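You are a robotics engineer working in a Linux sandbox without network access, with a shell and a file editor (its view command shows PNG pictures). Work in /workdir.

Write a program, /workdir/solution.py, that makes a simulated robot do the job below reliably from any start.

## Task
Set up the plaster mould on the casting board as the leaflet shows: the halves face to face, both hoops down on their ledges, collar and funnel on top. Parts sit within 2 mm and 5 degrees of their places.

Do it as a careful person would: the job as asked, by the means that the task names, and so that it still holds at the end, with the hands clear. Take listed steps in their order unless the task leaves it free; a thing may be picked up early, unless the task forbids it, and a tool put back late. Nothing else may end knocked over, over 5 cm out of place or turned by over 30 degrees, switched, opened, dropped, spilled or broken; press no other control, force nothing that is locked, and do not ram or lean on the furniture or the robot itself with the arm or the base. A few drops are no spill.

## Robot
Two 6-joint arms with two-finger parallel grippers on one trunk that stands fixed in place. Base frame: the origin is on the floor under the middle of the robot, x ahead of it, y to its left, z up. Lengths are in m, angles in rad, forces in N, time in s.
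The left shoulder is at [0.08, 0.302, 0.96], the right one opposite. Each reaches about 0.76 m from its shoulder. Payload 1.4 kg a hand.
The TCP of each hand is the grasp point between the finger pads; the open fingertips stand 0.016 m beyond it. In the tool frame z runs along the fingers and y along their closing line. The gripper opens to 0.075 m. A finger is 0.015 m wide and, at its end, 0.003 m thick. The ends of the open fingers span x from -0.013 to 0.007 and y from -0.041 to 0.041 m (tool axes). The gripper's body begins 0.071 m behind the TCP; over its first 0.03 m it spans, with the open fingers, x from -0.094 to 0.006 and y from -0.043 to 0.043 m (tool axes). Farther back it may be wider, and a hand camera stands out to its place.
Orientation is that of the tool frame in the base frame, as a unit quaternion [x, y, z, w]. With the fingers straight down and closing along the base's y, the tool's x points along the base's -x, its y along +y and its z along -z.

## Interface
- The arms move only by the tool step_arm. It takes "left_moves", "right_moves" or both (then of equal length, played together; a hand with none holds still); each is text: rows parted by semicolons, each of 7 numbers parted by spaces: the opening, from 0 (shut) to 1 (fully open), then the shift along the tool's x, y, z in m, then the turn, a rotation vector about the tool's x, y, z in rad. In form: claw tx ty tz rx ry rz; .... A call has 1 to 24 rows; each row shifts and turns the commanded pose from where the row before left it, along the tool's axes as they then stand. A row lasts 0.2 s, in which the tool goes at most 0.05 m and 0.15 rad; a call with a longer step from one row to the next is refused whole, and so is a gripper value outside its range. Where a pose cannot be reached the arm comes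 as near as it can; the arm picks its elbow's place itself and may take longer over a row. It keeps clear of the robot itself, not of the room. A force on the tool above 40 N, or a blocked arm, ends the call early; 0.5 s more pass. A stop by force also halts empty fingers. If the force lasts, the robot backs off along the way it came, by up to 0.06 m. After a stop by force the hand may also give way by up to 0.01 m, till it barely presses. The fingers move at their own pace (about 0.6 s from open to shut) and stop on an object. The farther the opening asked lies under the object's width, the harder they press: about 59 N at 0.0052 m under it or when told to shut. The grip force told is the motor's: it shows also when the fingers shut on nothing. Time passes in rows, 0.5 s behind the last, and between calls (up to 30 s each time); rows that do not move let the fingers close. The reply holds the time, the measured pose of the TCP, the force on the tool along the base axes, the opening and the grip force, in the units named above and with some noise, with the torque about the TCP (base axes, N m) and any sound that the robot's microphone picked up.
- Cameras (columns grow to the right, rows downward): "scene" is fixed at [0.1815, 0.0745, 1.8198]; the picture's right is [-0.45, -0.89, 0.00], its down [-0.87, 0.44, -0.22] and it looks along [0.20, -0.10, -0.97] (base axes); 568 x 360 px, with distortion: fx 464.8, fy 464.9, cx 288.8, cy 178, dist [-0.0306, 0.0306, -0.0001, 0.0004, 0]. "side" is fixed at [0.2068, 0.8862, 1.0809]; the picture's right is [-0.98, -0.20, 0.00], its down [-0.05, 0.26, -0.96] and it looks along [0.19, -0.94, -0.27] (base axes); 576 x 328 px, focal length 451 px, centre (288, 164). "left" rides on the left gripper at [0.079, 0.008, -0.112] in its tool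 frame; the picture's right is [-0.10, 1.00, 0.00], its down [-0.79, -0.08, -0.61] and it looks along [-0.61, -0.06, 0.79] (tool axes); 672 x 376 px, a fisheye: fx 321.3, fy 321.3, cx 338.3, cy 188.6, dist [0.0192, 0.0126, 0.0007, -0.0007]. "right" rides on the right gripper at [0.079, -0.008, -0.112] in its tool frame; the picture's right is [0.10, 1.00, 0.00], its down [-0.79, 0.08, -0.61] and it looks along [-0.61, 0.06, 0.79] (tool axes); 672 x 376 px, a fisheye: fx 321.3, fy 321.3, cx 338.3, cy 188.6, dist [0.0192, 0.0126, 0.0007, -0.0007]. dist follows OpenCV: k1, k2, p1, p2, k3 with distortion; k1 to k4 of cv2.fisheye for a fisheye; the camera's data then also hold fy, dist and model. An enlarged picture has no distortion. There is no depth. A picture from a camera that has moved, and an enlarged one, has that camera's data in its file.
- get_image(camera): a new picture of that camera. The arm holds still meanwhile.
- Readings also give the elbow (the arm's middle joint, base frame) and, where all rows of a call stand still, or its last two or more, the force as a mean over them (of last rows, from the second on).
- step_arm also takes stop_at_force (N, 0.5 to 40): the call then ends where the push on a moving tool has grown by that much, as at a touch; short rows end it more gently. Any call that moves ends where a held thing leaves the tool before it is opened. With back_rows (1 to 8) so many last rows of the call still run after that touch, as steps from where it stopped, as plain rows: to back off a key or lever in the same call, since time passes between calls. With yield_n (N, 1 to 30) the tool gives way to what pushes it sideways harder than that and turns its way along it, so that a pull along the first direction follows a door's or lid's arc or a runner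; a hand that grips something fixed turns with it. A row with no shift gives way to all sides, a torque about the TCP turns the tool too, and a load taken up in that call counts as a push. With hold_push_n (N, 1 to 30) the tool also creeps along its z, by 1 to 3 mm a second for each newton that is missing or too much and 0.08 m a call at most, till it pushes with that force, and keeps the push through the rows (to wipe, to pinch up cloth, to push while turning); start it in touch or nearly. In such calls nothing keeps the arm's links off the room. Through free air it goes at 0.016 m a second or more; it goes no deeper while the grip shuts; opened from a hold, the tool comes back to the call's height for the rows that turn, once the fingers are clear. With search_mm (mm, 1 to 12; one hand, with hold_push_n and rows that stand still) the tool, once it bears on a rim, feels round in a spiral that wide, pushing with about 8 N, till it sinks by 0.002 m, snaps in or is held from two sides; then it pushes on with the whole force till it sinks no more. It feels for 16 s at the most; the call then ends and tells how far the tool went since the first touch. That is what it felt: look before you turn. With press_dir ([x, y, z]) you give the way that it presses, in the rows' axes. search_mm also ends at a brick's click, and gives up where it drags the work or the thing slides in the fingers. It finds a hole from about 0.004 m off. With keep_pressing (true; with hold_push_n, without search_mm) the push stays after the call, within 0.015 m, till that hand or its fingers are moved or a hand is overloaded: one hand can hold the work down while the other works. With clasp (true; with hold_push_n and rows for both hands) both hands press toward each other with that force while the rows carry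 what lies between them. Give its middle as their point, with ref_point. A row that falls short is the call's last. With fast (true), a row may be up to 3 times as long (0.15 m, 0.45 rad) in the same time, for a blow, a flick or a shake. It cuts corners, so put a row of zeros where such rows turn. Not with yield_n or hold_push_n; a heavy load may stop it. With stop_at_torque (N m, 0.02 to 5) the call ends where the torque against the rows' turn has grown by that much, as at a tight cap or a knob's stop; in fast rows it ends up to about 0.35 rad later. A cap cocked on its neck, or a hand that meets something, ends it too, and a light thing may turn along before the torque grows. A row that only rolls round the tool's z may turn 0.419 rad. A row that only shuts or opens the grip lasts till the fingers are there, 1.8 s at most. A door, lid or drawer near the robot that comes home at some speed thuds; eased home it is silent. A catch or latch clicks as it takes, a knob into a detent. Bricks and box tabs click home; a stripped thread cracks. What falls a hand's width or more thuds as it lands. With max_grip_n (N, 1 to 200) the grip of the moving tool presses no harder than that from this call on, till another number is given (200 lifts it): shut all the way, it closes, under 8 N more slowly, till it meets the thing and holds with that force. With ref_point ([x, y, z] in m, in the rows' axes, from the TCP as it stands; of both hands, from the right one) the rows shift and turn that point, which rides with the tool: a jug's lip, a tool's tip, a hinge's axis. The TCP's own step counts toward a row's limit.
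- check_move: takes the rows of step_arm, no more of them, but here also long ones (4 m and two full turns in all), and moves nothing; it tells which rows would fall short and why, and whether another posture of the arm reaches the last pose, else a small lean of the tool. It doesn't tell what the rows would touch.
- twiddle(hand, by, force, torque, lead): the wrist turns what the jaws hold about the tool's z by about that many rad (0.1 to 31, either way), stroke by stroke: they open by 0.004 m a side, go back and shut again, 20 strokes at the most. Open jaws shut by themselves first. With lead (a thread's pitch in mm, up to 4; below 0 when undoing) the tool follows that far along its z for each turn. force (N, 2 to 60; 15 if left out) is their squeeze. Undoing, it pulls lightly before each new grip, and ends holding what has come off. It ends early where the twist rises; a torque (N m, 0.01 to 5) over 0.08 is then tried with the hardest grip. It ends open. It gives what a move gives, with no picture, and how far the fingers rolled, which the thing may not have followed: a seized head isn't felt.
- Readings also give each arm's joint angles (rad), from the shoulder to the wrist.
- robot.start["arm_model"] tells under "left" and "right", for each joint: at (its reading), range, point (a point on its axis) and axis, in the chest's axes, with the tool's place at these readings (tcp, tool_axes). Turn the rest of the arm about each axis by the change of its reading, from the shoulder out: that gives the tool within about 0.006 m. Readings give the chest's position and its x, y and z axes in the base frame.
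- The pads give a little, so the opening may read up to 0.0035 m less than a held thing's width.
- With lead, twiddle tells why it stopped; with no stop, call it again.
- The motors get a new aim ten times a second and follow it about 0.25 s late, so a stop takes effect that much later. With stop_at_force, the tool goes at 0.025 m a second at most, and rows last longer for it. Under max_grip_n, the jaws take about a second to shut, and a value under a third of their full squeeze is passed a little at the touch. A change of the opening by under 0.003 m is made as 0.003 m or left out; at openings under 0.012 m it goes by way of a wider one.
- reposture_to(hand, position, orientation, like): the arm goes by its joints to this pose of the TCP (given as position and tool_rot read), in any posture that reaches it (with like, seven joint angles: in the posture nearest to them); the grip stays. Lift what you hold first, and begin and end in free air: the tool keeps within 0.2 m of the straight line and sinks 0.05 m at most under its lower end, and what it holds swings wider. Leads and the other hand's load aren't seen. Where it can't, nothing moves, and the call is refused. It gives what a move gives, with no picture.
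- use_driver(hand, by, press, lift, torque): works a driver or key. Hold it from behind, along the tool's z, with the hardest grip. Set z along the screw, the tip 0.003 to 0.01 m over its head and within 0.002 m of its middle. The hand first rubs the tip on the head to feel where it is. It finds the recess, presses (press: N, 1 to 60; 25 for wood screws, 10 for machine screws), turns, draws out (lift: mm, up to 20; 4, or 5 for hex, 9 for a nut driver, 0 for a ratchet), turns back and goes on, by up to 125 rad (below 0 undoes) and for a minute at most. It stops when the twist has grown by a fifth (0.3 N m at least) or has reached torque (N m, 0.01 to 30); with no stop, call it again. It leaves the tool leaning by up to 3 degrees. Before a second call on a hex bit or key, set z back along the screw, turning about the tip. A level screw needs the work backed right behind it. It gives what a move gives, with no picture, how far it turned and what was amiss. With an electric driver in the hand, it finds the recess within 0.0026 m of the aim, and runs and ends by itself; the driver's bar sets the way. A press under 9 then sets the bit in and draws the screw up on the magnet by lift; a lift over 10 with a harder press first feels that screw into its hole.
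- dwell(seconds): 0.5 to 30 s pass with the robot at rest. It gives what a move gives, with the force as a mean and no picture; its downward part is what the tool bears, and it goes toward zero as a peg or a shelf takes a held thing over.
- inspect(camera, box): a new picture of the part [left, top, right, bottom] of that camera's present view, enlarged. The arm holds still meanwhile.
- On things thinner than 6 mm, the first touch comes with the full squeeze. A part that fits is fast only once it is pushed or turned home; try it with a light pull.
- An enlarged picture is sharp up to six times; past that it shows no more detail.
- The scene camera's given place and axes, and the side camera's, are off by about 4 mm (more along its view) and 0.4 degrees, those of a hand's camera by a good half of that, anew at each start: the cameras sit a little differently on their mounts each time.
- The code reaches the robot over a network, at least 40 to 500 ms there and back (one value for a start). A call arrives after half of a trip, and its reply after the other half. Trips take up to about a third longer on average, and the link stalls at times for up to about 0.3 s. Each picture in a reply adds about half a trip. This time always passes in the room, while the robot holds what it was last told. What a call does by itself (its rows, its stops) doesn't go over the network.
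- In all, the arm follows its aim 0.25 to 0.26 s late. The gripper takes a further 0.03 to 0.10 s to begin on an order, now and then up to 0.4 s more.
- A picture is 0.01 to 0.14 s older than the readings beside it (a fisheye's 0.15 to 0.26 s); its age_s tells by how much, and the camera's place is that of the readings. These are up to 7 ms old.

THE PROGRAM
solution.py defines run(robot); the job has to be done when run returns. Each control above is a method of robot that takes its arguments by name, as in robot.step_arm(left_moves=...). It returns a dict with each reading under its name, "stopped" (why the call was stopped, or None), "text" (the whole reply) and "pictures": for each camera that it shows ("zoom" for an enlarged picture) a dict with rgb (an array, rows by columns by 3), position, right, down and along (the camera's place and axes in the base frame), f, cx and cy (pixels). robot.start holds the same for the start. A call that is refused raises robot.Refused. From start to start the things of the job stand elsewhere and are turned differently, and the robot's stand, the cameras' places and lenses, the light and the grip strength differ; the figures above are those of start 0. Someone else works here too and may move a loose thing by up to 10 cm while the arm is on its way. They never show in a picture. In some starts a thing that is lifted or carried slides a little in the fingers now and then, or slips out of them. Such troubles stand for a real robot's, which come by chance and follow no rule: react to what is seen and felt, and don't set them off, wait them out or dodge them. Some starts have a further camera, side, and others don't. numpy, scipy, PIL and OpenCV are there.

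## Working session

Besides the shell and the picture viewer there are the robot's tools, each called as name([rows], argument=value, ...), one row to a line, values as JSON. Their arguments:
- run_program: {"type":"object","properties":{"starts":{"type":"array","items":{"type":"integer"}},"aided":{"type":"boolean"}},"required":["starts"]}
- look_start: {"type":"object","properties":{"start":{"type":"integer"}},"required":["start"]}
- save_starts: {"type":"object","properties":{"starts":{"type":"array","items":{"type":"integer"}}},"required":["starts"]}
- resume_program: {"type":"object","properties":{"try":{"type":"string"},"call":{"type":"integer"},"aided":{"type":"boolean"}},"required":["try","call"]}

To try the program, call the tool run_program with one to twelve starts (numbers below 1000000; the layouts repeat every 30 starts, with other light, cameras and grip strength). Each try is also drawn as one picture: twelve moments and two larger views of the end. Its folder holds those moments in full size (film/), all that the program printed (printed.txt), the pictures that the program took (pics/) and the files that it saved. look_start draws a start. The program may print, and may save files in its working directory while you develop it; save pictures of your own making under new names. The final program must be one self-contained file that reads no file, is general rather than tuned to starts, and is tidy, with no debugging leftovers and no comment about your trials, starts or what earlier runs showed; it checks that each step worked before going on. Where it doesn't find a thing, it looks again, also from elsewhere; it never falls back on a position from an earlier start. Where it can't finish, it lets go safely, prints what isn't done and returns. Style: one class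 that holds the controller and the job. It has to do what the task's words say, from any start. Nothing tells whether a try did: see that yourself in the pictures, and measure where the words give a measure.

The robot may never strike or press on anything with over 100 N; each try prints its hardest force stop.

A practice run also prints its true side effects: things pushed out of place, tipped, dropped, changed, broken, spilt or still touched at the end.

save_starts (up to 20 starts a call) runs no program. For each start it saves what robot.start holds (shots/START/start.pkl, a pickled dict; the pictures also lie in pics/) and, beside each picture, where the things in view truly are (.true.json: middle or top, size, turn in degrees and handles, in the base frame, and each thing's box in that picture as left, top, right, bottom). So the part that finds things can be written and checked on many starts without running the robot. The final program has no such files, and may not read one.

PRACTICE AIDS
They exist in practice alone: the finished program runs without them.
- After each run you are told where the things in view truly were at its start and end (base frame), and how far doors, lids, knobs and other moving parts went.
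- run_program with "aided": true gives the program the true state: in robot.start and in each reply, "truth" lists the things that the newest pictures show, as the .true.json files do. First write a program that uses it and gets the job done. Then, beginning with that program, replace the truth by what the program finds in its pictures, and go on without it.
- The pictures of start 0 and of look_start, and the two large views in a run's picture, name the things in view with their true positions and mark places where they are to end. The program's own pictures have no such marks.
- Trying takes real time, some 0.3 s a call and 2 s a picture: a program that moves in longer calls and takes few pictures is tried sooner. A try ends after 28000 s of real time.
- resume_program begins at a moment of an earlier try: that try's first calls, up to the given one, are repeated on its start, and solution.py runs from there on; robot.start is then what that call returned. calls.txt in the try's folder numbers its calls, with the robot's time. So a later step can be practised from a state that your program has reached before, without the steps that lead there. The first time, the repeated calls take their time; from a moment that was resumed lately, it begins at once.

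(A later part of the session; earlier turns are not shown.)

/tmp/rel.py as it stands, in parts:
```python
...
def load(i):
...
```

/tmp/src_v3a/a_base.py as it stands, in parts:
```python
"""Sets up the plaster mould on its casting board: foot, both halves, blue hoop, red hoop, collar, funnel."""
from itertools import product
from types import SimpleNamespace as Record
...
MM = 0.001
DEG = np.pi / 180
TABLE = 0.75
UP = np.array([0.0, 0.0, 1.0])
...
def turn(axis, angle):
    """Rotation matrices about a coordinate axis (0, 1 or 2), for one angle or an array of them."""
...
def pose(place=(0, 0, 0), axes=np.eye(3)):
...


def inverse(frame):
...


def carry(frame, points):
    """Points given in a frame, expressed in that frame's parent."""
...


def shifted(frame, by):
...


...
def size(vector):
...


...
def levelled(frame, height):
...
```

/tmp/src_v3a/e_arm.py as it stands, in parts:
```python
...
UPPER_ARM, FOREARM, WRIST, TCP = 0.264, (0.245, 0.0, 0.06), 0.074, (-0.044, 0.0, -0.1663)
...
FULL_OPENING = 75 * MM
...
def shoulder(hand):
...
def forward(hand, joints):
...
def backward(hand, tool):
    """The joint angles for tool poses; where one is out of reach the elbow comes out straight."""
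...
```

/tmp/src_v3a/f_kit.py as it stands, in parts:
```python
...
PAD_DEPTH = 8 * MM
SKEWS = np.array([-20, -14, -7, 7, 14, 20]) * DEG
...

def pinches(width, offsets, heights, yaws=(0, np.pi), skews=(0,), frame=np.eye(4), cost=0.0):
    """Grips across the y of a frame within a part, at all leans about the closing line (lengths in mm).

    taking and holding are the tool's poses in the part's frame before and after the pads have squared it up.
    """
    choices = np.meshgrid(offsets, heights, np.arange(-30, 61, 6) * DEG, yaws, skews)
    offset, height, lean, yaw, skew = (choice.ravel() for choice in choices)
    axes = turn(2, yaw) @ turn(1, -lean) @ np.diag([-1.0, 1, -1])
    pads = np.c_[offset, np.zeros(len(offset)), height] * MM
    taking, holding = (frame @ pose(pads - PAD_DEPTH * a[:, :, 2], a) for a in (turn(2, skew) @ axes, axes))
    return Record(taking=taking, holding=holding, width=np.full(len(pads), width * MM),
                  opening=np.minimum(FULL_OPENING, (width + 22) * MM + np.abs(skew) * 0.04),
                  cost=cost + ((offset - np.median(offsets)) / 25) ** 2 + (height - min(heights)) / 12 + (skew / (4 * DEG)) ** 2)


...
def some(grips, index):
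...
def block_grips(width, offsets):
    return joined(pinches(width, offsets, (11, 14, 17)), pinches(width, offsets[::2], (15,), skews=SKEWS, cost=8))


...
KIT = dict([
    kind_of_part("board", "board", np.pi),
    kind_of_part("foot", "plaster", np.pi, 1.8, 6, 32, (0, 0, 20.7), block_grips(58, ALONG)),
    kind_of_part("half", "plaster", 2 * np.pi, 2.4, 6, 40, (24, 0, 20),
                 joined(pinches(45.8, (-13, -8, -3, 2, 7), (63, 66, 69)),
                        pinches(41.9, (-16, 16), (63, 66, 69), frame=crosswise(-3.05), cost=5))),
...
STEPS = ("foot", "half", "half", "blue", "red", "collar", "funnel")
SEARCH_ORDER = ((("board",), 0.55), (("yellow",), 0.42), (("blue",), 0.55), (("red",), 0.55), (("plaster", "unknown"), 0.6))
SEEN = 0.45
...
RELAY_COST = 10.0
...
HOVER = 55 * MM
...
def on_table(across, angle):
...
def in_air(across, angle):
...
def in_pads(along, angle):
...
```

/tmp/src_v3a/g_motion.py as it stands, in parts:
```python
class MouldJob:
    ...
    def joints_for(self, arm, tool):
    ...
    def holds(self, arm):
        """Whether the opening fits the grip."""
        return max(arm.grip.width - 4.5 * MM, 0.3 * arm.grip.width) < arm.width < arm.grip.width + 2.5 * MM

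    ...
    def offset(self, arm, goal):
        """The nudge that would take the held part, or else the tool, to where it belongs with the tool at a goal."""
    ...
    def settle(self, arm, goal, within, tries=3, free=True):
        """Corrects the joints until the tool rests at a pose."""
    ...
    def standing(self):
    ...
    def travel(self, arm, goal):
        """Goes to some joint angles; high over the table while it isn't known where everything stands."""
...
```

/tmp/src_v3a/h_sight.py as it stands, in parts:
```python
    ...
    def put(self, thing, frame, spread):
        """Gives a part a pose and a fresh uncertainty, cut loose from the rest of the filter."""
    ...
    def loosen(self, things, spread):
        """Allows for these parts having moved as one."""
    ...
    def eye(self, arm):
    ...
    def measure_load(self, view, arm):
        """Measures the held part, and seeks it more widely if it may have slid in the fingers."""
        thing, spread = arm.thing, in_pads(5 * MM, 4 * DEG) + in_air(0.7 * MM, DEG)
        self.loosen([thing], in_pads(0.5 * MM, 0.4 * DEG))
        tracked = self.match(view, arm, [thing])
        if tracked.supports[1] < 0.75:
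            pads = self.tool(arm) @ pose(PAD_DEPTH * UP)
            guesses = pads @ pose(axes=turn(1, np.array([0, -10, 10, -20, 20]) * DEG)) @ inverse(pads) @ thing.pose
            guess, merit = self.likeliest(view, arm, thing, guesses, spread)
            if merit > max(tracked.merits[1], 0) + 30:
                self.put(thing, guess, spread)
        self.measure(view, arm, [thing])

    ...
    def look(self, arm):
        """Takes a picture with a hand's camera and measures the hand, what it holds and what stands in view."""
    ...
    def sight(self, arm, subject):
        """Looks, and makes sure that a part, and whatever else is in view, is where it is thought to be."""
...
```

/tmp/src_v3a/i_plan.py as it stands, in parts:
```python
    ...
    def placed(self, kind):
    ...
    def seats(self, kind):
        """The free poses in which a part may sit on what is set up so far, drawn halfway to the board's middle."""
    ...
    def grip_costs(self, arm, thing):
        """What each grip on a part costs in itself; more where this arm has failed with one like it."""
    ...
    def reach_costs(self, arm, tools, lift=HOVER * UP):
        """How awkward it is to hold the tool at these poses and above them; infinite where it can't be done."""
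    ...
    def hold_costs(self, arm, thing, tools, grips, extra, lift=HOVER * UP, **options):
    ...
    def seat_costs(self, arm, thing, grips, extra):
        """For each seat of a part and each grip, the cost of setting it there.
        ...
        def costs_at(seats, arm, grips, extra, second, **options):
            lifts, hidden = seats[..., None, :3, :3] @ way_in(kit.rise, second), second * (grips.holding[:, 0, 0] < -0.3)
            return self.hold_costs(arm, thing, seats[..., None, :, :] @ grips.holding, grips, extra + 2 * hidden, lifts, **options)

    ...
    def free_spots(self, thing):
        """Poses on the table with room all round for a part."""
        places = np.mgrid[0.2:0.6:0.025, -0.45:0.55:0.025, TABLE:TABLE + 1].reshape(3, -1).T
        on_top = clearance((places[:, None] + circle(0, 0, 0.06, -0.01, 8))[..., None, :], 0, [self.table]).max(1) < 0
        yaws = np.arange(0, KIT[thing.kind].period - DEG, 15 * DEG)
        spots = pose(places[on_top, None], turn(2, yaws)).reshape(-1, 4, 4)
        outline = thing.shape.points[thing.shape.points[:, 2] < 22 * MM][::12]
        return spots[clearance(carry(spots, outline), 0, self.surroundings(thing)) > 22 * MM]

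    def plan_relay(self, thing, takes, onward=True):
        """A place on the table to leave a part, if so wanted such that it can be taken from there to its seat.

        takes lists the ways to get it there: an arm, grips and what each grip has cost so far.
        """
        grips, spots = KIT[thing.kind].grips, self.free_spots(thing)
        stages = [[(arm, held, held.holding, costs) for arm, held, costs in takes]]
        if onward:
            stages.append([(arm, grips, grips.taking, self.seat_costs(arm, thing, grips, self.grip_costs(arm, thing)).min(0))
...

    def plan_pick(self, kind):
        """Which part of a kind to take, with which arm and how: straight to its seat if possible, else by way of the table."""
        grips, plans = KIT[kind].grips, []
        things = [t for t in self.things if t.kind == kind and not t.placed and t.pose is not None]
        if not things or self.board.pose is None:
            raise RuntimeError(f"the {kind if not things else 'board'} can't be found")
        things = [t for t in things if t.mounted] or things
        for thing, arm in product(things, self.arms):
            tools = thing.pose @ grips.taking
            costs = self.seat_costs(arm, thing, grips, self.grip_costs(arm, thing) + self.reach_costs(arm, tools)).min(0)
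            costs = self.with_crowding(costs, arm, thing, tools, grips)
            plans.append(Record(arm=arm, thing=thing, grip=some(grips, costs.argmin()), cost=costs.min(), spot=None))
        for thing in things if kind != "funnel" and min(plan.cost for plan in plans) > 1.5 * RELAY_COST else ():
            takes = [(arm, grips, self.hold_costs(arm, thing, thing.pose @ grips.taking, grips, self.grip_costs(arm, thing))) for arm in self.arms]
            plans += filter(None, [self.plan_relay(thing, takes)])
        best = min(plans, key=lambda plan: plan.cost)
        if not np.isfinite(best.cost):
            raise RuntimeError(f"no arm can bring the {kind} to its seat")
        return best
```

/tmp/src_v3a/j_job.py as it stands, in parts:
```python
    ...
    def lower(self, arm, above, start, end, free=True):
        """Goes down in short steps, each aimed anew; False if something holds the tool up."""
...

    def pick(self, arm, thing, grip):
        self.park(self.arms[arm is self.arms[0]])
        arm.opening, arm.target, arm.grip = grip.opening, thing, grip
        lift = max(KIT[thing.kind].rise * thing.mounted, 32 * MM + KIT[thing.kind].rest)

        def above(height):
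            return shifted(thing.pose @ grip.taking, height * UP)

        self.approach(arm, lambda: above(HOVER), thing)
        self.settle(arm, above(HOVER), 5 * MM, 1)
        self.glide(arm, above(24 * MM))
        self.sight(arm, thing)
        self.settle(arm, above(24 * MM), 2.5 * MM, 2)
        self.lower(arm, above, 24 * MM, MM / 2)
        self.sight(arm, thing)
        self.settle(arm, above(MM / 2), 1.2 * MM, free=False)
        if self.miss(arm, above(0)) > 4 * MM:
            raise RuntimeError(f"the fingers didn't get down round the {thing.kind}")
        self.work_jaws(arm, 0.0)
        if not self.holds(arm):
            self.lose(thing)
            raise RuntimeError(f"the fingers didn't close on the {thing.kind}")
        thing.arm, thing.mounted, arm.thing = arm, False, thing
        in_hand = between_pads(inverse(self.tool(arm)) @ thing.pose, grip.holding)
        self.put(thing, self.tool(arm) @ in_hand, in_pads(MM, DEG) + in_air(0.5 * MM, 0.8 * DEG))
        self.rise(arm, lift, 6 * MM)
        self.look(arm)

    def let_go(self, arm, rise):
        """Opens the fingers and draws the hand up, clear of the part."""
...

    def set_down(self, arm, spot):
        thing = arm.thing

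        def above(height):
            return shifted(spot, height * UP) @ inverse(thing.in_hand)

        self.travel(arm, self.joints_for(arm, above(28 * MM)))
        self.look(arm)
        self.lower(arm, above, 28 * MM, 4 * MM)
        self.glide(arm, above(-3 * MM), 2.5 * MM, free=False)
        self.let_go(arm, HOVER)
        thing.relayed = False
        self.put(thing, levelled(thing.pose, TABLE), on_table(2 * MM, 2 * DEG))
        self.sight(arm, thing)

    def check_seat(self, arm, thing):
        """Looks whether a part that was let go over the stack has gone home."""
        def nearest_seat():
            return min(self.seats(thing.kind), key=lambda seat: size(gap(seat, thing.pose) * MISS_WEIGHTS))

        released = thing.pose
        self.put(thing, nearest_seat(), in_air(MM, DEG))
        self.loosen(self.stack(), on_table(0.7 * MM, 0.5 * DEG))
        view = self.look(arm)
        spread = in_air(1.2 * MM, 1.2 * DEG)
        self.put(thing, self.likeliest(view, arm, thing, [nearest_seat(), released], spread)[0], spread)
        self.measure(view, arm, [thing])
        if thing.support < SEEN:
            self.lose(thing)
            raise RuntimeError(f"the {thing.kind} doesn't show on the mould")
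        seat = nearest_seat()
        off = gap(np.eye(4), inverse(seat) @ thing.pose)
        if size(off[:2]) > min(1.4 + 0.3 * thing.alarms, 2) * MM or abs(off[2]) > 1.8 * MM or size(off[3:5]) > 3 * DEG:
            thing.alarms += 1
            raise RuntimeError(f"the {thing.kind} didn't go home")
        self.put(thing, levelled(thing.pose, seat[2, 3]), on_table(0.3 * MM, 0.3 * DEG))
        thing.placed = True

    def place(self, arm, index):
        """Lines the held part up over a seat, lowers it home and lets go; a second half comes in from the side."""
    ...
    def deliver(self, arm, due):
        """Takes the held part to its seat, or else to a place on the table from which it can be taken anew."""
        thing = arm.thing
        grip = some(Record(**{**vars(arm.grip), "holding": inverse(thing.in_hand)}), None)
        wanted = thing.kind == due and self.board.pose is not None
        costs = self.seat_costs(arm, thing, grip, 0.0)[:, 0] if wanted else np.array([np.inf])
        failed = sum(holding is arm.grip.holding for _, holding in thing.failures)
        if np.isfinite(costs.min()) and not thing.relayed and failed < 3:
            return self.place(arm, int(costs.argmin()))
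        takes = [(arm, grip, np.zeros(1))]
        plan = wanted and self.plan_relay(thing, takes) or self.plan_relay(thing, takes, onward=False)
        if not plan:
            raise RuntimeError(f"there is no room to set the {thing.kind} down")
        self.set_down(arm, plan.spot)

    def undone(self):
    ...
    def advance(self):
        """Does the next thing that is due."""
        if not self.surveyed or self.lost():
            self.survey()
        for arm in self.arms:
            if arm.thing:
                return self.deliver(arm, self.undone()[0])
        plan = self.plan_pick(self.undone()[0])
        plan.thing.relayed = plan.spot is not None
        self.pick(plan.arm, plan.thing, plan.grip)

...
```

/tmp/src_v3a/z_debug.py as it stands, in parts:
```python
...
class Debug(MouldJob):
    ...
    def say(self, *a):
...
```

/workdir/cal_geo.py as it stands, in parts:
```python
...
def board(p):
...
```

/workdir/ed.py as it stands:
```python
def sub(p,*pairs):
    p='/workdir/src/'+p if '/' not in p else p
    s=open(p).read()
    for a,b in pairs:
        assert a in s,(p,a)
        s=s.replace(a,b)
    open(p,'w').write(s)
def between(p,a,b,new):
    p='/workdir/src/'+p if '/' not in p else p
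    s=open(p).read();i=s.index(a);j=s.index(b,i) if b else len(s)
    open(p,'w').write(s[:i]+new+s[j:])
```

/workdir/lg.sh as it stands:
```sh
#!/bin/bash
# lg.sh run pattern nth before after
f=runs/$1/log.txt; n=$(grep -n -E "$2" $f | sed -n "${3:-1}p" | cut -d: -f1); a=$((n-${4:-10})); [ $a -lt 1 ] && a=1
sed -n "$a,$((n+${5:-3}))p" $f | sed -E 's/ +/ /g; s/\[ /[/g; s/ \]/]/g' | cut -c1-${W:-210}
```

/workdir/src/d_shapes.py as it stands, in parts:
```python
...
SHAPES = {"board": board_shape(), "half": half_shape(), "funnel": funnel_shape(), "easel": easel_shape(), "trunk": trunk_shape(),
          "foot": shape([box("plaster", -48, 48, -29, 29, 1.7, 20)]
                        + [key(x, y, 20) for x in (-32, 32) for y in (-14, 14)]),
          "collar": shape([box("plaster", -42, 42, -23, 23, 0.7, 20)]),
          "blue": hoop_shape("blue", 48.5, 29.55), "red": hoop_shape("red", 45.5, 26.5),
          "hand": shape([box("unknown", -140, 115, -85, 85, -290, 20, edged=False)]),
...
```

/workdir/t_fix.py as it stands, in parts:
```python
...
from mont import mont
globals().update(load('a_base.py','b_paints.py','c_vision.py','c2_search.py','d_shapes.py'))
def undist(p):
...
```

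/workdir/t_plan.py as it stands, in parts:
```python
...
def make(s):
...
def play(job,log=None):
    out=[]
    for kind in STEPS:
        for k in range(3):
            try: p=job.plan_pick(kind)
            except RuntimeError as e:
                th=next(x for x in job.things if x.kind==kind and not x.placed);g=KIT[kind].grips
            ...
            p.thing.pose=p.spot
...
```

```bash
cd /workdir && python3 mont.py /tmp/m.png 2 1.3 shots/2/pics/000_scene.png shots/6/pics/000_scene.png; python3 - <<'EOF'
import pickle
L=pickle.load(open('/workdir/layouts.pkl','rb'))
for s in (2,6): print(s,[(t['name'].split()[-1],t['centre'][:2],t['yaw']) for t in L[s]])
EOF
ls exp; cat build.py
```

```text
2 [('board', [0.487, 0.174], -89.0), ('foot', [0.356, 0.103], -129.0), ('half', [0.546, 0.025], -33.0), ('half', [0.516, -0.09], -62.0), ('hoop', [0.531, 0.403], 11.0), ('hoop', [0.605, 0.184], -92.0), ('collar', [0.389, -0.118], -74.0), ('funnel', [0.363, -0.016], -96.0), ('holder', [0.363, -0.016], -96.0)]
6 [('board', [0.486, 0.052], -89.0), ('foot', [0.641, 0.11], -93.0), ('half', [0.35, 0.044], -101.0), ('half', [0.588, -0.076], 99.0), ('hoop', [0.378, 0.2], -89.0), ('hoop', [0.564, 0.345], 5.0), ('collar', [0.489, -0.156], 104.0), ('funnel', [0.355, -0.06], -71.0), ('holder', [0.355, -0.06], -71.0)]
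ext.py
ext2.py
joints.py
joints2.py
survey.py
import sys,glob
parts=sorted(f for f in glob.glob('/workdir/src/*.py') if not f.split('/')[-1].startswith('z_'))
parts.sort(key=lambda f:f.split('/')[-1].replace('c_','c1_'))
s=''.join(open(f).read() for f in parts)
if 'final' not in sys.argv: s+=open('/workdir/src/z_debug.py').read()
for a in sys.argv[1:]:
    if a.endswith('.py'): s+=open(a).read()
compile(s,'solution.py','exec')
open('/workdir/solution.py','w').write(s)
print(len(s.splitlines()),'lines')
```

View /tmp/m.png

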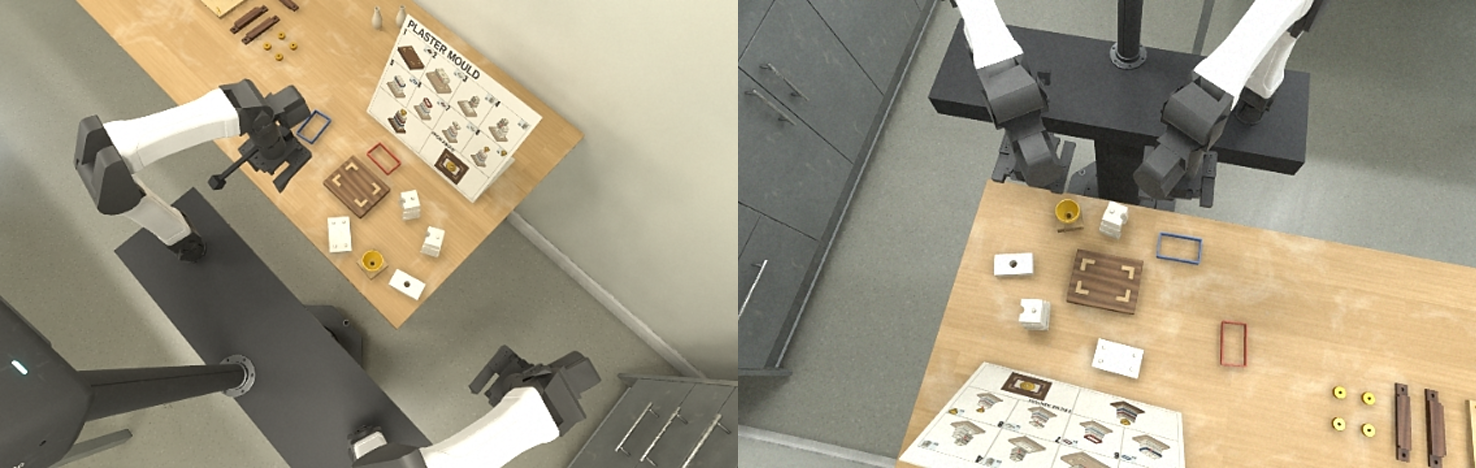

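```bash
cd /workdir && cat > /tmp/t5.py <<'EOF'
import sys; sys.path.insert(0,'/workdir')
import os; os.chdir('/workdir')
from t_plan import *
job=make(6);foot=job.things[2];arm=job.arms[0]
def excess(tool):
    x, z = -tool[..., :3, 0], tool[..., :3, 2]
    q=backward('left',tool)
    return np.linalg.norm(forward('left',np.where(np.arange(6)==2,np.maximum(q,.52),q))[...,:3,3]-tool[...,:3,3],axis=-1),q
def wristreach(tool):
    x, z = -tool[..., :3, 0], tool[..., :3, 2]
    wrist = tool[..., :3, 3] - TCP[0] * x + TCP[2] * z - shoulder('left')
    swing = np.arctan2(wrist[..., 1], wrist[..., 0])
    x, z, wrist = (np.einsum("...ji,...j->i...", turn(2, swing), v) for v in (x, z, wrist))
    pitch=np.arctan2(-z[0], -z[2])
    return np.hypot(wrist[0] - 0.02 + WRIST * np.sin(pitch), wrist[2] + WRIST * np.cos(pitch))
lim=np.sqrt(UPPER_ARM**2+size(FOREARM)**2+2*UPPER_ARM*size(FOREARM)*np.cos(.56-.24))
print('limit',lim)
for skew in (0,10,20):
  for tl in (0,6,12,20):
    best=(9,)
    g=np.meshgrid(np.arange(-37,38,9.25),np.arange(-48,49,6)*DEG,(0,np.pi),(-skew*DEG,skew*DEG),(-tl*DEG,tl*DEG));o,l,y,s,t=(a.ravel() for a in g)
    axes=turn(2,s)@turn(0,t)@turn(2,y)@turn(1,-l)@np.diag([-1.,1,-1])
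    tool=foot.pose@pose(np.c_[o,0*o,15+0*o]*MM-PAD_DEPTH*axes[:,:,2],axes)
    r=wristreach(tool)-lim;q=backward('left',tool);ok=(np.abs(q[:,5])<2.0)&(np.abs(q[:,3])<1.5)
    r=np.where(ok,r,9);i=r.argmin();print(skew,tl,'excess %.0f mm'%(r[i]/MM),o[i],l[i]/DEG,y[i],s[i]/DEG,t[i]/DEG,q[i].round(2))
EOF
python3 /tmp/t5.py
```

```text
limit 0.5096496222063892
0 0 excess 56 mm 18.5 48.0 0.0 0.0 0.0 [ 0.18  1.52  0.24  1.24  0.74 -1.38]
0 6 excess 33 mm 18.5 48.0 0.0 0.0 6.0 [ 0.19  1.52  0.24  1.13  0.76 -1.38]
0 12 excess 10 mm 9.25 48.0 0.0 0.0 12.0 [ 0.17  1.53  0.24  1.04  0.77 -1.4 ]
0 20 excess -23 mm -37.0 36.0 0.0 0.0 20.0 [ 0.16  1.18  0.92  0.63  0.98 -1.45]
10 0 excess 17 mm 37.0 -48.0 3.141592653589793 10.0 0.0 [0.12 1.65 0.24 0.99 0.77 1.93]
10 6 excess 1 mm 37.0 -48.0 3.141592653589793 10.0 6.0 [0.13 1.52 0.52 0.74 0.79 1.92]
10 12 excess -18 mm -9.25 48.0 0.0 10.0 12.0 [ 0.16  1.23  0.86  0.57  0.83 -1.2 ]
10 20 excess -46 mm -27.75 48.0 0.0 10.0 20.0 [ 0.13  1.11  1.15  0.3   0.85 -1.25]
20 0 excess -10 mm -37.0 -42.0 3.141592653589793 20.0 0.0 [0.02 1.37 0.74 0.75 0.88 1.98]
20 6 excess -29 mm -37.0 -48.0 3.141592653589793 20.0 6.0 [0.01 1.3  0.99 0.45 0.81 1.99]
20 12 excess -43 mm -37.0 -48.0 3.141592653589793 20.0 12.0 [0.01 1.24 1.12 0.27 0.84 1.98]
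20 20 excess -67 mm -37.0 48.0 0.0 20.0 20.0 [ 0.14  1.04  1.32  0.09  0.96 -1.06]
```

```bash
cd /workdir && cat > /tmp/e1.py <<'EOF'
import sys; sys.path.insert(0,'/workdir')
from ed import *
sub('f_kit.py',
 ("skews=(0,), frame=np.eye(4), cost=0.0):", "skews=(0,), tilts=(0,), frame=np.eye(4), cost=0.0):"),
 ("np.arange(-30, 61, 6) * DEG, yaws, skews)", "np.arange(-42, 61, 6) * DEG, yaws, skews, tilts)"),
 ("offset, height, lean, yaw, skew = ", "offset, height, lean, yaw, skew, slant = "),
 ("for a in (turn(2, skew) @ axes, axes))", "for a in (turn(2, skew) @ turn(0, slant) @ axes, axes))"),
 ("+ (skew / (4 * DEG)) ** 2)", "+ (skew / (4 * DEG)) ** 2 + (slant / (2 * DEG)) ** 2)"),
 ("pinches(width, offsets[::2], (15,), skews=SKEWS, cost=8))", "pinches(width, offsets[::2], (15,), skews=SKEWS, cost=8),\n                  pinches(width, offsets[::2], (16, 19), skews=SKEWS, tilts=TILTS, cost=8))"),
 ("ALONG = ", "TILTS = np.array([-9, -5, 5, 9]) * DEG\nALONG = "))
EOF
python3 /tmp/e1.py; python3 build.py final; cat > /tmp/t5.py <<'EOF'
import sys; sys.path.insert(0,'/workdir')
import os; os.chdir('/workdir')
from t_plan import *
np.set_printoptions(suppress=True,precision=1,linewidth=200)
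job=make(6);job.covariance*=float(sys.argv[1]);foot=job.things[2];arm=job.arms[0];g=KIT['foot'].grips;print(len(g.cost))
r=job.reach_costs(arm,foot.pose@g.taking);print(np.isfinite(r).sum())
c=job.hold_costs(arm,foot,foot.pose@g.taking,g,g.cost);print(np.isfinite(c).sum())
s=job.seat_costs(arm,foot,g,np.where(np.isfinite(c),0,np.inf)).min(0)
for i in np.argsort(c)[:12]:
    d=Rotation.from_matrix(g.taking[i,:3,:3]@g.holding[i,:3,:3].T).as_euler('xyz',True)
    print('%.1f'%c[i],'seat %.1f'%s[i],carry(g.holding[i],PAD_DEPTH*UP[None])[0]/MM,'tilt/skew',d[[0,2]],'lean %.0f'%(np.arcsin(-g.holding[i,2,0])/DEG),job.joints_for(arm,foot.pose@g.taking[i]).round(2).tolist())
t=time.time();print(play(job),time.time()-t)
EOF
OMP_NUM_THREADS=1 python3 /tmp/t5.py 1;OMP_NUM_THREADS=1 python3 /tmp/t5.py 50
```

```text
1679 lines
7836
131
47
30.6 seat 2.4 [ 0.  0. 19.] tilt/skew [ 5. 14.] lean 54 [0.14, 1.29, 0.77, 0.59, 0.73, -1.05]
31.3 seat 2.4 [20.  0. 19.] tilt/skew [ 5. 14.] lean 54 [0.18, 1.29, 0.77, 0.55, 0.74, -1.01]
31.6 seat 2.4 [-20.   0.  19.] tilt/skew [ 5. 14.] lean 54 [0.11, 1.29, 0.76, 0.63, 0.71, -1.1]
32.9 seat 2.5 [37.  0. 19.] tilt/skew [ 5. 14.] lean 54 [0.21, 1.3, 0.77, 0.53, 0.76, -0.97]
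33.0 seat 3.5 [-20.   0.  19.] tilt/skew [ 5. 14.] lean -42 [0.05, 1.41, 0.66, 0.79, 0.88, 1.88]
34.5 seat 2.7 [-20.   0.  19.] tilt/skew [ 5. 14.] lean -36 [0.07, 1.4, 0.6, 0.87, 0.99, 1.88]
35.4 seat 3.7 [-37.   0.  19.] tilt/skew [ 5. 14.] lean -42 [0.01, 1.42, 0.62, 0.83, 0.87, 1.84]
40.4 seat 2.4 [20.  0. 19.] tilt/skew [9. 7.] lean 54 [0.17, 1.36, 0.63, 0.7, 0.7, -1.19]
40.8 seat inf [-37.   0.  15.] tilt/skew [ 0. 20.] lean -36 [0.04, 1.39, 0.64, 0.87, 0.98, 1.98]
40.9 seat inf [-37.   0.  15.] tilt/skew [ 0. 20.] lean -42 [0.02, 1.37, 0.74, 0.75, 0.88, 1.98]
42.5 seat 2.5 [37.  0. 19.] tilt/skew [9. 7.] lean 54 [0.2, 1.36, 0.63, 0.67, 0.72, -1.15]
42.6 seat 2.4 [ 0.  0. 19.] tilt/skew [ 5. 20.] lean 54 [0.15, 1.19, 0.99, 0.37, 0.79, -0.91]
foo L33/54s15 hal L2/24 hal L7/60 blu L1/18 red L2/18 col R3/36 fun L1/24 3.8127055168151855
7836
122
42
30.7 seat 2.4 [ 0.  0. 19.] tilt/skew [ 5. 14.] lean 54 [0.14, 1.29, 0.77, 0.59, 0.73, -1.05]
31.3 seat 2.4 [20.  0. 19.] tilt/skew [ 5. 14.] lean 54 [0.18, 1.29, 0.77, 0.55, 0.74, -1.01]
31.6 seat 2.4 [-20.   0.  19.] tilt/skew [ 5. 14.] lean 54 [0.11, 1.29, 0.76, 0.63, 0.71, -1.1]
32.9 seat 2.5 [37.  0. 19.] tilt/skew [ 5. 14.] lean 54 [0.21, 1.3, 0.77, 0.53, 0.76, -0.97]
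33.1 seat 3.5 [-20.   0.  19.] tilt/skew [ 5. 14.] lean -42 [0.05, 1.41, 0.66, 0.79, 0.88, 1.88]
35.7 seat 3.7 [-37.   0.  19.] tilt/skew [ 5. 14.] lean -42 [0.01, 1.42, 0.62, 0.83, 0.87, 1.84]
41.8 seat inf [-37.   0.  15.] tilt/skew [ 0. 20.] lean -36 [0.04, 1.39, 0.64, 0.87, 0.98, 1.98]
42.4 seat inf [-37.   0.  15.] tilt/skew [ 0. 20.] lean -42 [0.02, 1.37, 0.74, 0.75, 0.88, 1.98]
42.6 seat 2.4 [ 0.  0. 19.] tilt/skew [ 5. 20.] lean 54 [0.15, 1.19, 0.99, 0.37, 0.79, -0.91]
43.3 seat 2.4 [20.  0. 19.] tilt/skew [ 5. 20.] lean 54 [0.19, 1.2, 0.98, 0.34, 0.81, -0.87]
43.4 seat 2.4 [-20.   0.  19.] tilt/skew [ 5. 20.] lean 54 [0.12, 1.19, 0.98, 0.4, 0.77, -0.95]
43.9 seat 1.8 [ 0.  0. 19.] tilt/skew [ 9. 14.] lean 48 [0.18, 1.23, 0.85, 0.55, 0.86, -1.08]
foo L33/54s15 hal L2/24 hal L7/60 blu L1/18 red L2/18 col R3/36 fun L1/24 2.944906234741211
```

```bash
cd /workdir && cat > /tmp/e1.py <<'EOF'
import sys; sys.path.insert(0,'/workdir')
from ed import *
sub('i_plan.py',('''        """Poses on the table with room all round for a part."""
''','''        """Poses on the table with room all round for a part; the funnel stands only in its holder."""
        if thing.kind == "funnel":
            return self.holder.pose @ pose(KIT["funnel"].rest * UP, turn(2, np.arange(24) * 15 * DEG))
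'''))
sub('j_job.py',('''        thing.arm, thing.mounted, arm.thing = arm, False, thing
''','''        if thing.kind == "funnel" and not thing.mounted:
            self.holder.pose = levelled(thing.pose, TABLE)
        thing.arm, thing.mounted, arm.thing = arm, False, thing
'''))
between('j_job.py','    def set_down(self','    def check_seat(','''    def set_down(self, arm, spot):
        thing, ready = arm.thing, 4 * MM + spot[2, 3] - TABLE + KIT[arm.thing.kind].rest

        def above(height):
            return shifted(spot, height * UP) @ inverse(thing.in_hand)

        self.travel(arm, self.joints_for(arm, above(30 * MM)))
        self.look(arm)
        self.lower(arm, above, 30 * MM, ready)
        self.settle(arm, above(ready), 1.5 * MM)
        if not self.lower(arm, above, ready, -2.5 * MM, free=False) and self.offset(arm, above(0))[2] < -5 * MM:
            raise RuntimeError(f"the {thing.kind} couldn't be set down")
        self.let_go(arm, HOVER)
        thing.relayed = False
        self.put(thing, levelled(thing.pose, spot[2, 3]), on_table(2 * MM, 2 * DEG))
        self.sight(arm, thing)

''')
EOF
python3 /tmp/e1.py; python3 build.py
```

```text
1844 lines
```

run_program(starts=[36])

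```text
start 36: the program ran to its end; ended at 691 s after 426 calls; force stops 0; side effects: none; picture: runs/022_start36/film.png
truly, at the start (base frame, m): casting board middle [0.486, 0.052, 0.763], turned -89.0 degrees; plaster mould foot middle [0.641, 0.11, 0.763], turned -93.0 degrees; plaster mould half middle [0.35, 0.044, 0.793], turned -101.0 degrees; plaster mould half middle [0.588, -0.076, 0.793], turned 99.0 degrees; blue mould hoop middle [0.378, 0.2, 0.757], turned -89.0 degrees; red mould hoop middle [0.564, 0.345, 0.757], turned 5.0 degrees; plaster mould collar middle [0.489, -0.156, 0.76], turned 104.0 degrees; yellow funnel middle [0.355, -0.06, 0.781], turned -71.0 degrees; funnel holder middle [0.355, -0.06, 0.76], turned -71.0 degrees
truly, at the end (base frame, m): casting board middle [0.486, 0.052, 0.763], turned -90.0 degrees; plaster mould foot middle [0.486, 0.052, 0.783], turned 90.0 degrees; plaster mould half middle [0.486, 0.028, 0.833], turned -90.0 degrees; plaster mould half middle [0.486, 0.076, 0.833], turned 90.0 degrees; blue mould hoop middle [0.486, 0.052, 0.815], turned -90.0 degrees; red mould hoop middle [0.485, 0.052, 0.849], turned -90.0 degrees; plaster mould collar middle [0.486, 0.051, 0.88], turned 90.0 degrees; yellow funnel middle [0.486, 0.052, 0.9], turned -44.0 degrees
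Trouble: the foot caught on its way down.
Trouble: the foot caught on its way down.
Trouble: the foot caught on its way down.
The mould is set up.
```

```bash
cd /workdir && W=200 ./lg.sh 022_start36 "TROUBLE" 1 24 0; grep -E "PLAN|SET DOWN|lower 10|picked" runs/022_start36/log.txt | head -12 | sed -E 's/ +/ /g' | cut -c1-140; ls runs/022_start36/o0[01]*.jpg | tr '\n' ' '
```

```text
[57.0] settle 2.0 -> 1.2 in 2 [1.07 -0.4 -0.23 0.01 -0.37 0.02]
[63.6] likeliest foot merit 27 guess [0]
[63.6] look#14 2.4s tool [-0.19 0.07 -0.31 0.03 0.03 0.02] doubt 1.7 board:171/0.82 foot*:130/0.41 half:45/0.91 collar:69/0.91 slid [-0. -0. 0. 0. 0. 0.]
[63.6] picked width 58.8 force 33.9 in-hand off [-0.46 -0.02 1.97 0.15 -1.14 0.07]
[63.6] PLACE foot 0
[70.3] likeliest foot merit 61 guess [0]
[70.3] look#15 2.8s tool [-1.1 1.96 -0.94 0.16 -0.11 0.18] doubt 0.5 board:257/0.94 foot*:161/0.67 half:143/0.92 half:236/0.97 funnel:54/0.94 slid [-0.92 0.77 0.86 1.97 0.28 -1.05]
[73.0] settle 3.8 -> 0.7 in 1 [0.67 0.1 0.66 -0.13 -0.13 0.04]
[79.0] lower 32->10 (-1.1 0.8 -3.8) (1.6 -0.3 0.1) (0.2 -0.4 1.3) (1.6 -0.9 1.6) [-0.13 -0.17 0.02] j3 1.63
[80.4] likeliest foot merit 85 guess [1]
[80.4] look#16 2.3s tool [0.15 0.37 -0.27 0.03 -0.02 0.08] doubt 0.4 board:279/0.93 foot*:164/0.66 half:80/0.93 half:237/0.98 funnel:48/0.90 slid [0.03 -0.01 -0. 0.23 0.03 -0.09]
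[85.5] settle 2.2 -> 1.3 in 3 [-1.23 -0.16 0.62 0.12 0.16 -0.05]
[86.8] likeliest foot merit 74 guess [2]
[86.8] look#17 2.5s tool [-0.19 0.09 -0.24 0.01 0.03 0.] doubt 0.4 board:267/0.93 foot*:170/0.68 half:78/0.93 half:210/0.97 funnel:42/0.88 slid [0.04 0. -0.07 0.09 0.03 -0.03]
[89.4] settle 1.1 -> 0.6 in 1 [-0.51 0.09 0.56 0.25 -0.26 -0.19]
[90.8] likeliest foot merit 89 guess [1]
[90.8] look#18 2.2s tool [-0.04 0.01 -0.02 -0.01 0.03 0.05] doubt 0.4 board:262/0.93 foot*:168/0.67 half:78/0.92 half:211/0.97 funnel:54/0.92 slid [0.01 -0.02 -0.01 0.07 0.02 -0.]
[95.0] lower 10->2 (-1.0 0.4 -1.7) (-0.8 0.4 -4.2) [0.41 0.11 -0.1] j3 1.64
[96.3] likeliest foot merit 86 guess [1]
[96.3] look#19 2.4s tool [0.05 -0.14 0.29 -0.03 -0.03 0.] doubt 0.4 board:275/0.95 foot*:172/0.69 half:75/0.93 half:212/0.98 funnel:45/0.88 slid [0.02 -0.02 -0.04 0.05 -0.09 0.01]
[102.0] settle 2.0 -> 1.9 in 3 [-0.35 0.76 -4.24 0.53 0.05 0.1]
[103.3] likeliest foot merit 81 guess [1]
[103.3] look#20 2.2s tool [0.24 -0.06 0.26 -0.02 -0.04 0.] doubt 0.4 board:275/0.95 foot*:171/0.69 half:77/0.93 half:213/0.98 funnel:46/0.88 slid [-0.03 -0.01 0.05 0.03 -0.05 -0.]
[108.8] settle 2.1 -> 2.1 in 3 [-0.67 1.05 -4.06 0.45 0.13 0.33]
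[108.8] TROUBLE the foot caught on its way down
[ 10.0] PLAN foot left cost 31.9 lean 48 width 58 grip [ 5.66 1.89 24.33] spot None 1.0s
[ 63.6] picked width 58.8 force 33.9 in-hand off [-0.46 -0.02 1.97 0.15 -1.14 0.07]
[ 95.0] lower 10->2 (-1.0 0.4 -1.7) (-0.8 0.4 -4.2) [ 0.41 0.11 -0.1 ] j3 1.64
[ 131.1] lower 10->2 (0.3 -0.0 -0.6) (-1.1 1.3 -4.2) [ 0.32 0.25 -0.06] j3 1.64
[ 166.0] lower 10->2 (1.3 -0.4 -0.7) (-1.2 -0.1 -4.3) [-0.08 0.12 -0.16] j3 1.64
[ 182.8] SET DOWN foot [0.475, 0.2] 90
[ 202.9] PLAN foot left cost 1.1 lean 12 width 58 grip [-1.66 0. 21.83] spot None 0.4s
[ 236.6] picked width 57.8 force 33.6 in-hand off [-0.37 -0.07 -1.32 0.08 -0.16 -0.14]
[ 262.2] lower 10->2 (0.5 -0.9 2.1) (-0.3 0.4 -1.5) [0.18 0.17 0. ] j3 1.04
[ 269.5] PLAN half left cost 2.4 lean 24 width 46 grip [-6.25 0. 73.31] spot None 0.5s
[ 295.0] picked width 45.6 force 34.0 in-hand off [-0.5 -0.22 -0.43 0.1 -0.25 -0.21]
[ 331.2] lower 10->2 (-1.2 0.7 -3.4) (-0.4 0.1 -0.9) [ 0.02 0.07 -0.03] j3 1.02
runs/022_start36/o010.jpg runs/022_start36/o011.jpg runs/022_start36/o012.jpg runs/022_start36/o013.jpg runs/022_start36/o014.jpg runs/022_start36/o015.jpg runs/022_start36/o016.jpg runs/022_start36/o017.jpg runs/022_start36/o018.jpg runs/022_start36/o019.jpg 
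```

```bash
cd /workdir && python3 mont.py /tmp/m.png 3 0.7 runs/022_start36/o01[347].jpg
```

```text
(no output)
```

View /tmp/m.png

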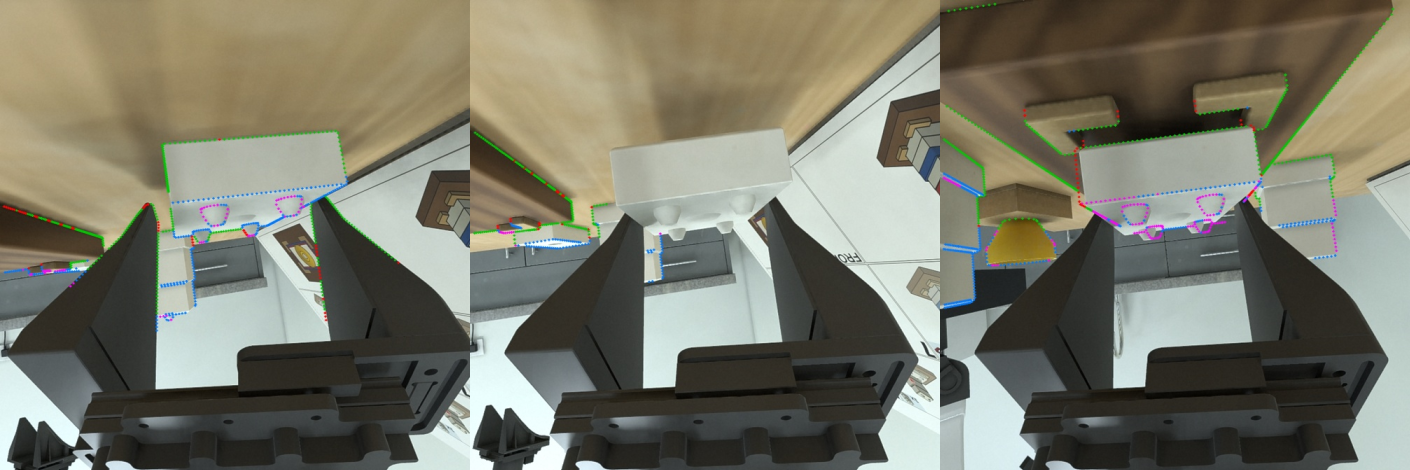

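```bash
cd /workdir && cat > /tmp/e1.py <<'EOF'
import sys; sys.path.insert(0,'/workdir')
from ed import *
sub('a_base.py',("from itertools","from copy import copy\nfrom itertools"))
sub('f_kit.py',
 ("    taking and holding are the tool's poses in the part's frame before and after the pads have squared it up.\n",
  "    taking and holding are the tool's poses in the part's frame before and after the pads have squared it up, by the\n    angle twist. A twisted grip reaches farther but is too unsure to seat a part with.\n"),
 ("    return Record(taking=taking, holding=holding, width=np.full(len(pads), width * MM),\n                  opening=np.minimum(FULL_OPENING, (width + 22) * MM + np.abs(skew) * 0.04),",
  "    return Record(taking=taking, holding=holding, twist=np.hypot(skew, slant), width=np.full(len(pads), width * MM),\n                  opening=np.minimum(FULL_OPENING, (width + 22) * MM + np.abs(skew) * 0.04),"))
sub('g_motion.py',("arm.width < arm.grip.width + 2.5 * MM","arm.width < arm.grip.width + 2.5 * MM + 0.025 * arm.grip.twist"))
sub('h_sight.py',("self.loosen([thing], in_pads(0.5 * MM, 0.4 * DEG))","self.loosen([thing], in_pads(0.5 * MM, 0.4 * DEG) + in_air(0.002, 0.05) * arm.grip.twist)"),
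 ("thing, spread = arm.thing, in_pads(5 * MM, 4 * DEG) + in_air(0.7 * MM, DEG)","thing, spread = arm.thing, in_pads(5 * MM, 4 * DEG) + in_air(0.7 * MM, DEG) + in_air(0.005, 0.25) * arm.grip.twist"))
sub('i_plan.py',
 ("            return self.hold_costs(arm, thing, seats[..., None, :, :] @ grips.holding, grips, extra + 2 * hidden, lifts, **options)",
  "            extra = np.where(grips.twist > 0, np.inf, extra + 2 * hidden)\n            return self.hold_costs(arm, thing, seats[..., None, :, :] @ grips.holding, grips, extra, lifts, **options)"),
 ('''            takes = [(arm, grips, self.hold_costs(arm, thing, thing.pose @ grips.taking, grips, self.grip_costs(arm, thing))) for arm in self.arms]
            plans += filter(None, [self.plan_relay(thing, takes)])
''','''            plans += filter(None, [self.plan_relay(thing, self.takes(thing))])
'''),
 ('''    def plan_relay(self''','''    def takes(self, thing):
        """For each arm, the grips on a part and what it costs to take it with each."""
        grips = KIT[thing.kind].grips
        return [(arm, grips, self.hold_costs(arm, thing, thing.pose @ grips.taking, grips, self.grip_costs(arm, thing))) for arm in self.arms]

    def plan_relay(self'''),
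 ('''    def plan_pick(self''','''    def with_halves(self):
        """The job as it will stand with both halves on the foot."""
        later = copy(self)
        later.things = self.things + [Record(kind="half", shape=SHAPES["half"], pose=seat, arm=None, mounted=True, placed=True)
                                      for seat in self.seats("half")]
        return later

    def plan_clearing(self):
        """While the halves aren't on yet, a way to move a flat part to which they would bar the way."""
        if self.placed("foot") and not self.placed("half") and self.board.pose is not None:
            for thing in (thing for thing in self.standing() if thing.kind in AFTER_HALVES):
                now, later = (min(costs.min() for _, _, costs in job.takes(thing)) for job in (self, self.with_halves()))
                if later > now + RELAY_COST and (plan := self.with_halves().plan_relay(thing, self.takes(thing))):
                    return plan
        return None

    def plan_pick(self'''))
sub('f_kit.py',('SEARCH_ORDER =','AFTER_HALVES = ("blue", "red", "collar")\nSEARCH_ORDER ='))
sub('j_job.py',
 ("in_pads(MM, DEG) + in_air(0.5 * MM, 0.8 * DEG))","in_pads(MM, DEG) + in_air(0.5 * MM, 0.8 * DEG) + in_air(0.005, 0.25) * grip.twist)"),
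 ("        plan = wanted and self.plan_relay(thing, takes) or self.plan_relay(thing, takes, onward=False)\n",
  "        job = self if wanted else due == \"half\" and thing.kind in AFTER_HALVES and self.board.pose is not None and self.with_halves()\n        plan = job and job.plan_relay(thing, takes) or self.plan_relay(thing, takes, onward=False)\n"),
 ("plan = self.plan_pick(self.undone()[0])","plan = self.plan_clearing() or self.plan_pick(self.undone()[0])"))
sub('/workdir/t_plan.py',("        for k in range(3):\n","        while c:=job.plan_clearing():\n            out.append(f'CLEAR {c.thing.kind} {c.arm.hand[0]}{c.cost:.0f} {c.spot[:2,3].round(3).tolist()}');c.thing.pose=c.spot\n            if len(out)>9: break\n        for k in range(3):\n"))
sub('z_debug.py',("    def pick(self","    def plan_clearing(self):\n        p = super().plan_clearing()\n        if p:\n            self.say('PLAN CLEAR', p.thing.kind, p.arm.hand, p.cost, p.spot[:2, 3])\n        return p\n\n    def pick(self"))
EOF
python3 /tmp/e1.py; python3 build.py final; export OMP_NUM_THREADS=1; (python3 t_plan.py $(seq 0 14) > /tmp/pa.txt 2>&1 & python3 t_plan.py $(seq 15 29) > /tmp/pb.txt 2>&1; wait; cat /tmp/pa.txt /tmp/pb.txt | grep -E "CLEAR|FAIL|^6 |/-[34]|Error|File")
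```

```text
1710 lines
2 foo L1/12 CLEAR red l17 [0.475, 0.3] hal L2/24 hal>R14/-0 hal L2/24 blu L1/12 red L1/12 col L2/18 fun L1/18 3s
6 foo>L46/54s15 foo L1/18 hal L2/24 hal L7/60 blu L1/18 red L2/18 col R3/36 fun L1/24 3s
```

```bash
cd /workdir && cat > /tmp/e1.py <<'EOF'
import sys; sys.path.insert(0,'/workdir')
from ed import *
between('j_job.py','    def deliver(self','    def undone(','''    def deliver(self, arm, due):
        """Takes the held part to its seat, or else to a place on the table from which it can be taken anew."""
        thing, due = arm.thing, self.board.pose is not None and due
        grip = some(Record(**{**vars(arm.grip), "holding": inverse(thing.in_hand)}), None)
        failed = sum(holding is arm.grip.holding for _, holding in thing.failures)
        if thing.kind == due and not thing.relayed and failed < 3:
            costs = self.seat_costs(arm, thing, grip, 0.0)[:, 0]
            if np.isfinite(costs.min()):
                return self.place(arm, int(costs.argmin()))
        takes, plan = [(arm, grip, np.zeros(1))], None
        if thing.kind == due:
            plan = self.plan_relay(thing, takes)
        elif thing.kind in AFTER_HALVES and due == "half":
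            plan = self.with_halves().plan_relay(thing, takes)
        plan = plan or self.plan_relay(thing, takes, onward=False)
        if not plan:
            raise RuntimeError(f"there is no room to set the {thing.kind} down")
        self.set_down(arm, plan.spot)

''')
EOF
python3 /tmp/e1.py; python3 build.py
```

```text
1878 lines
```

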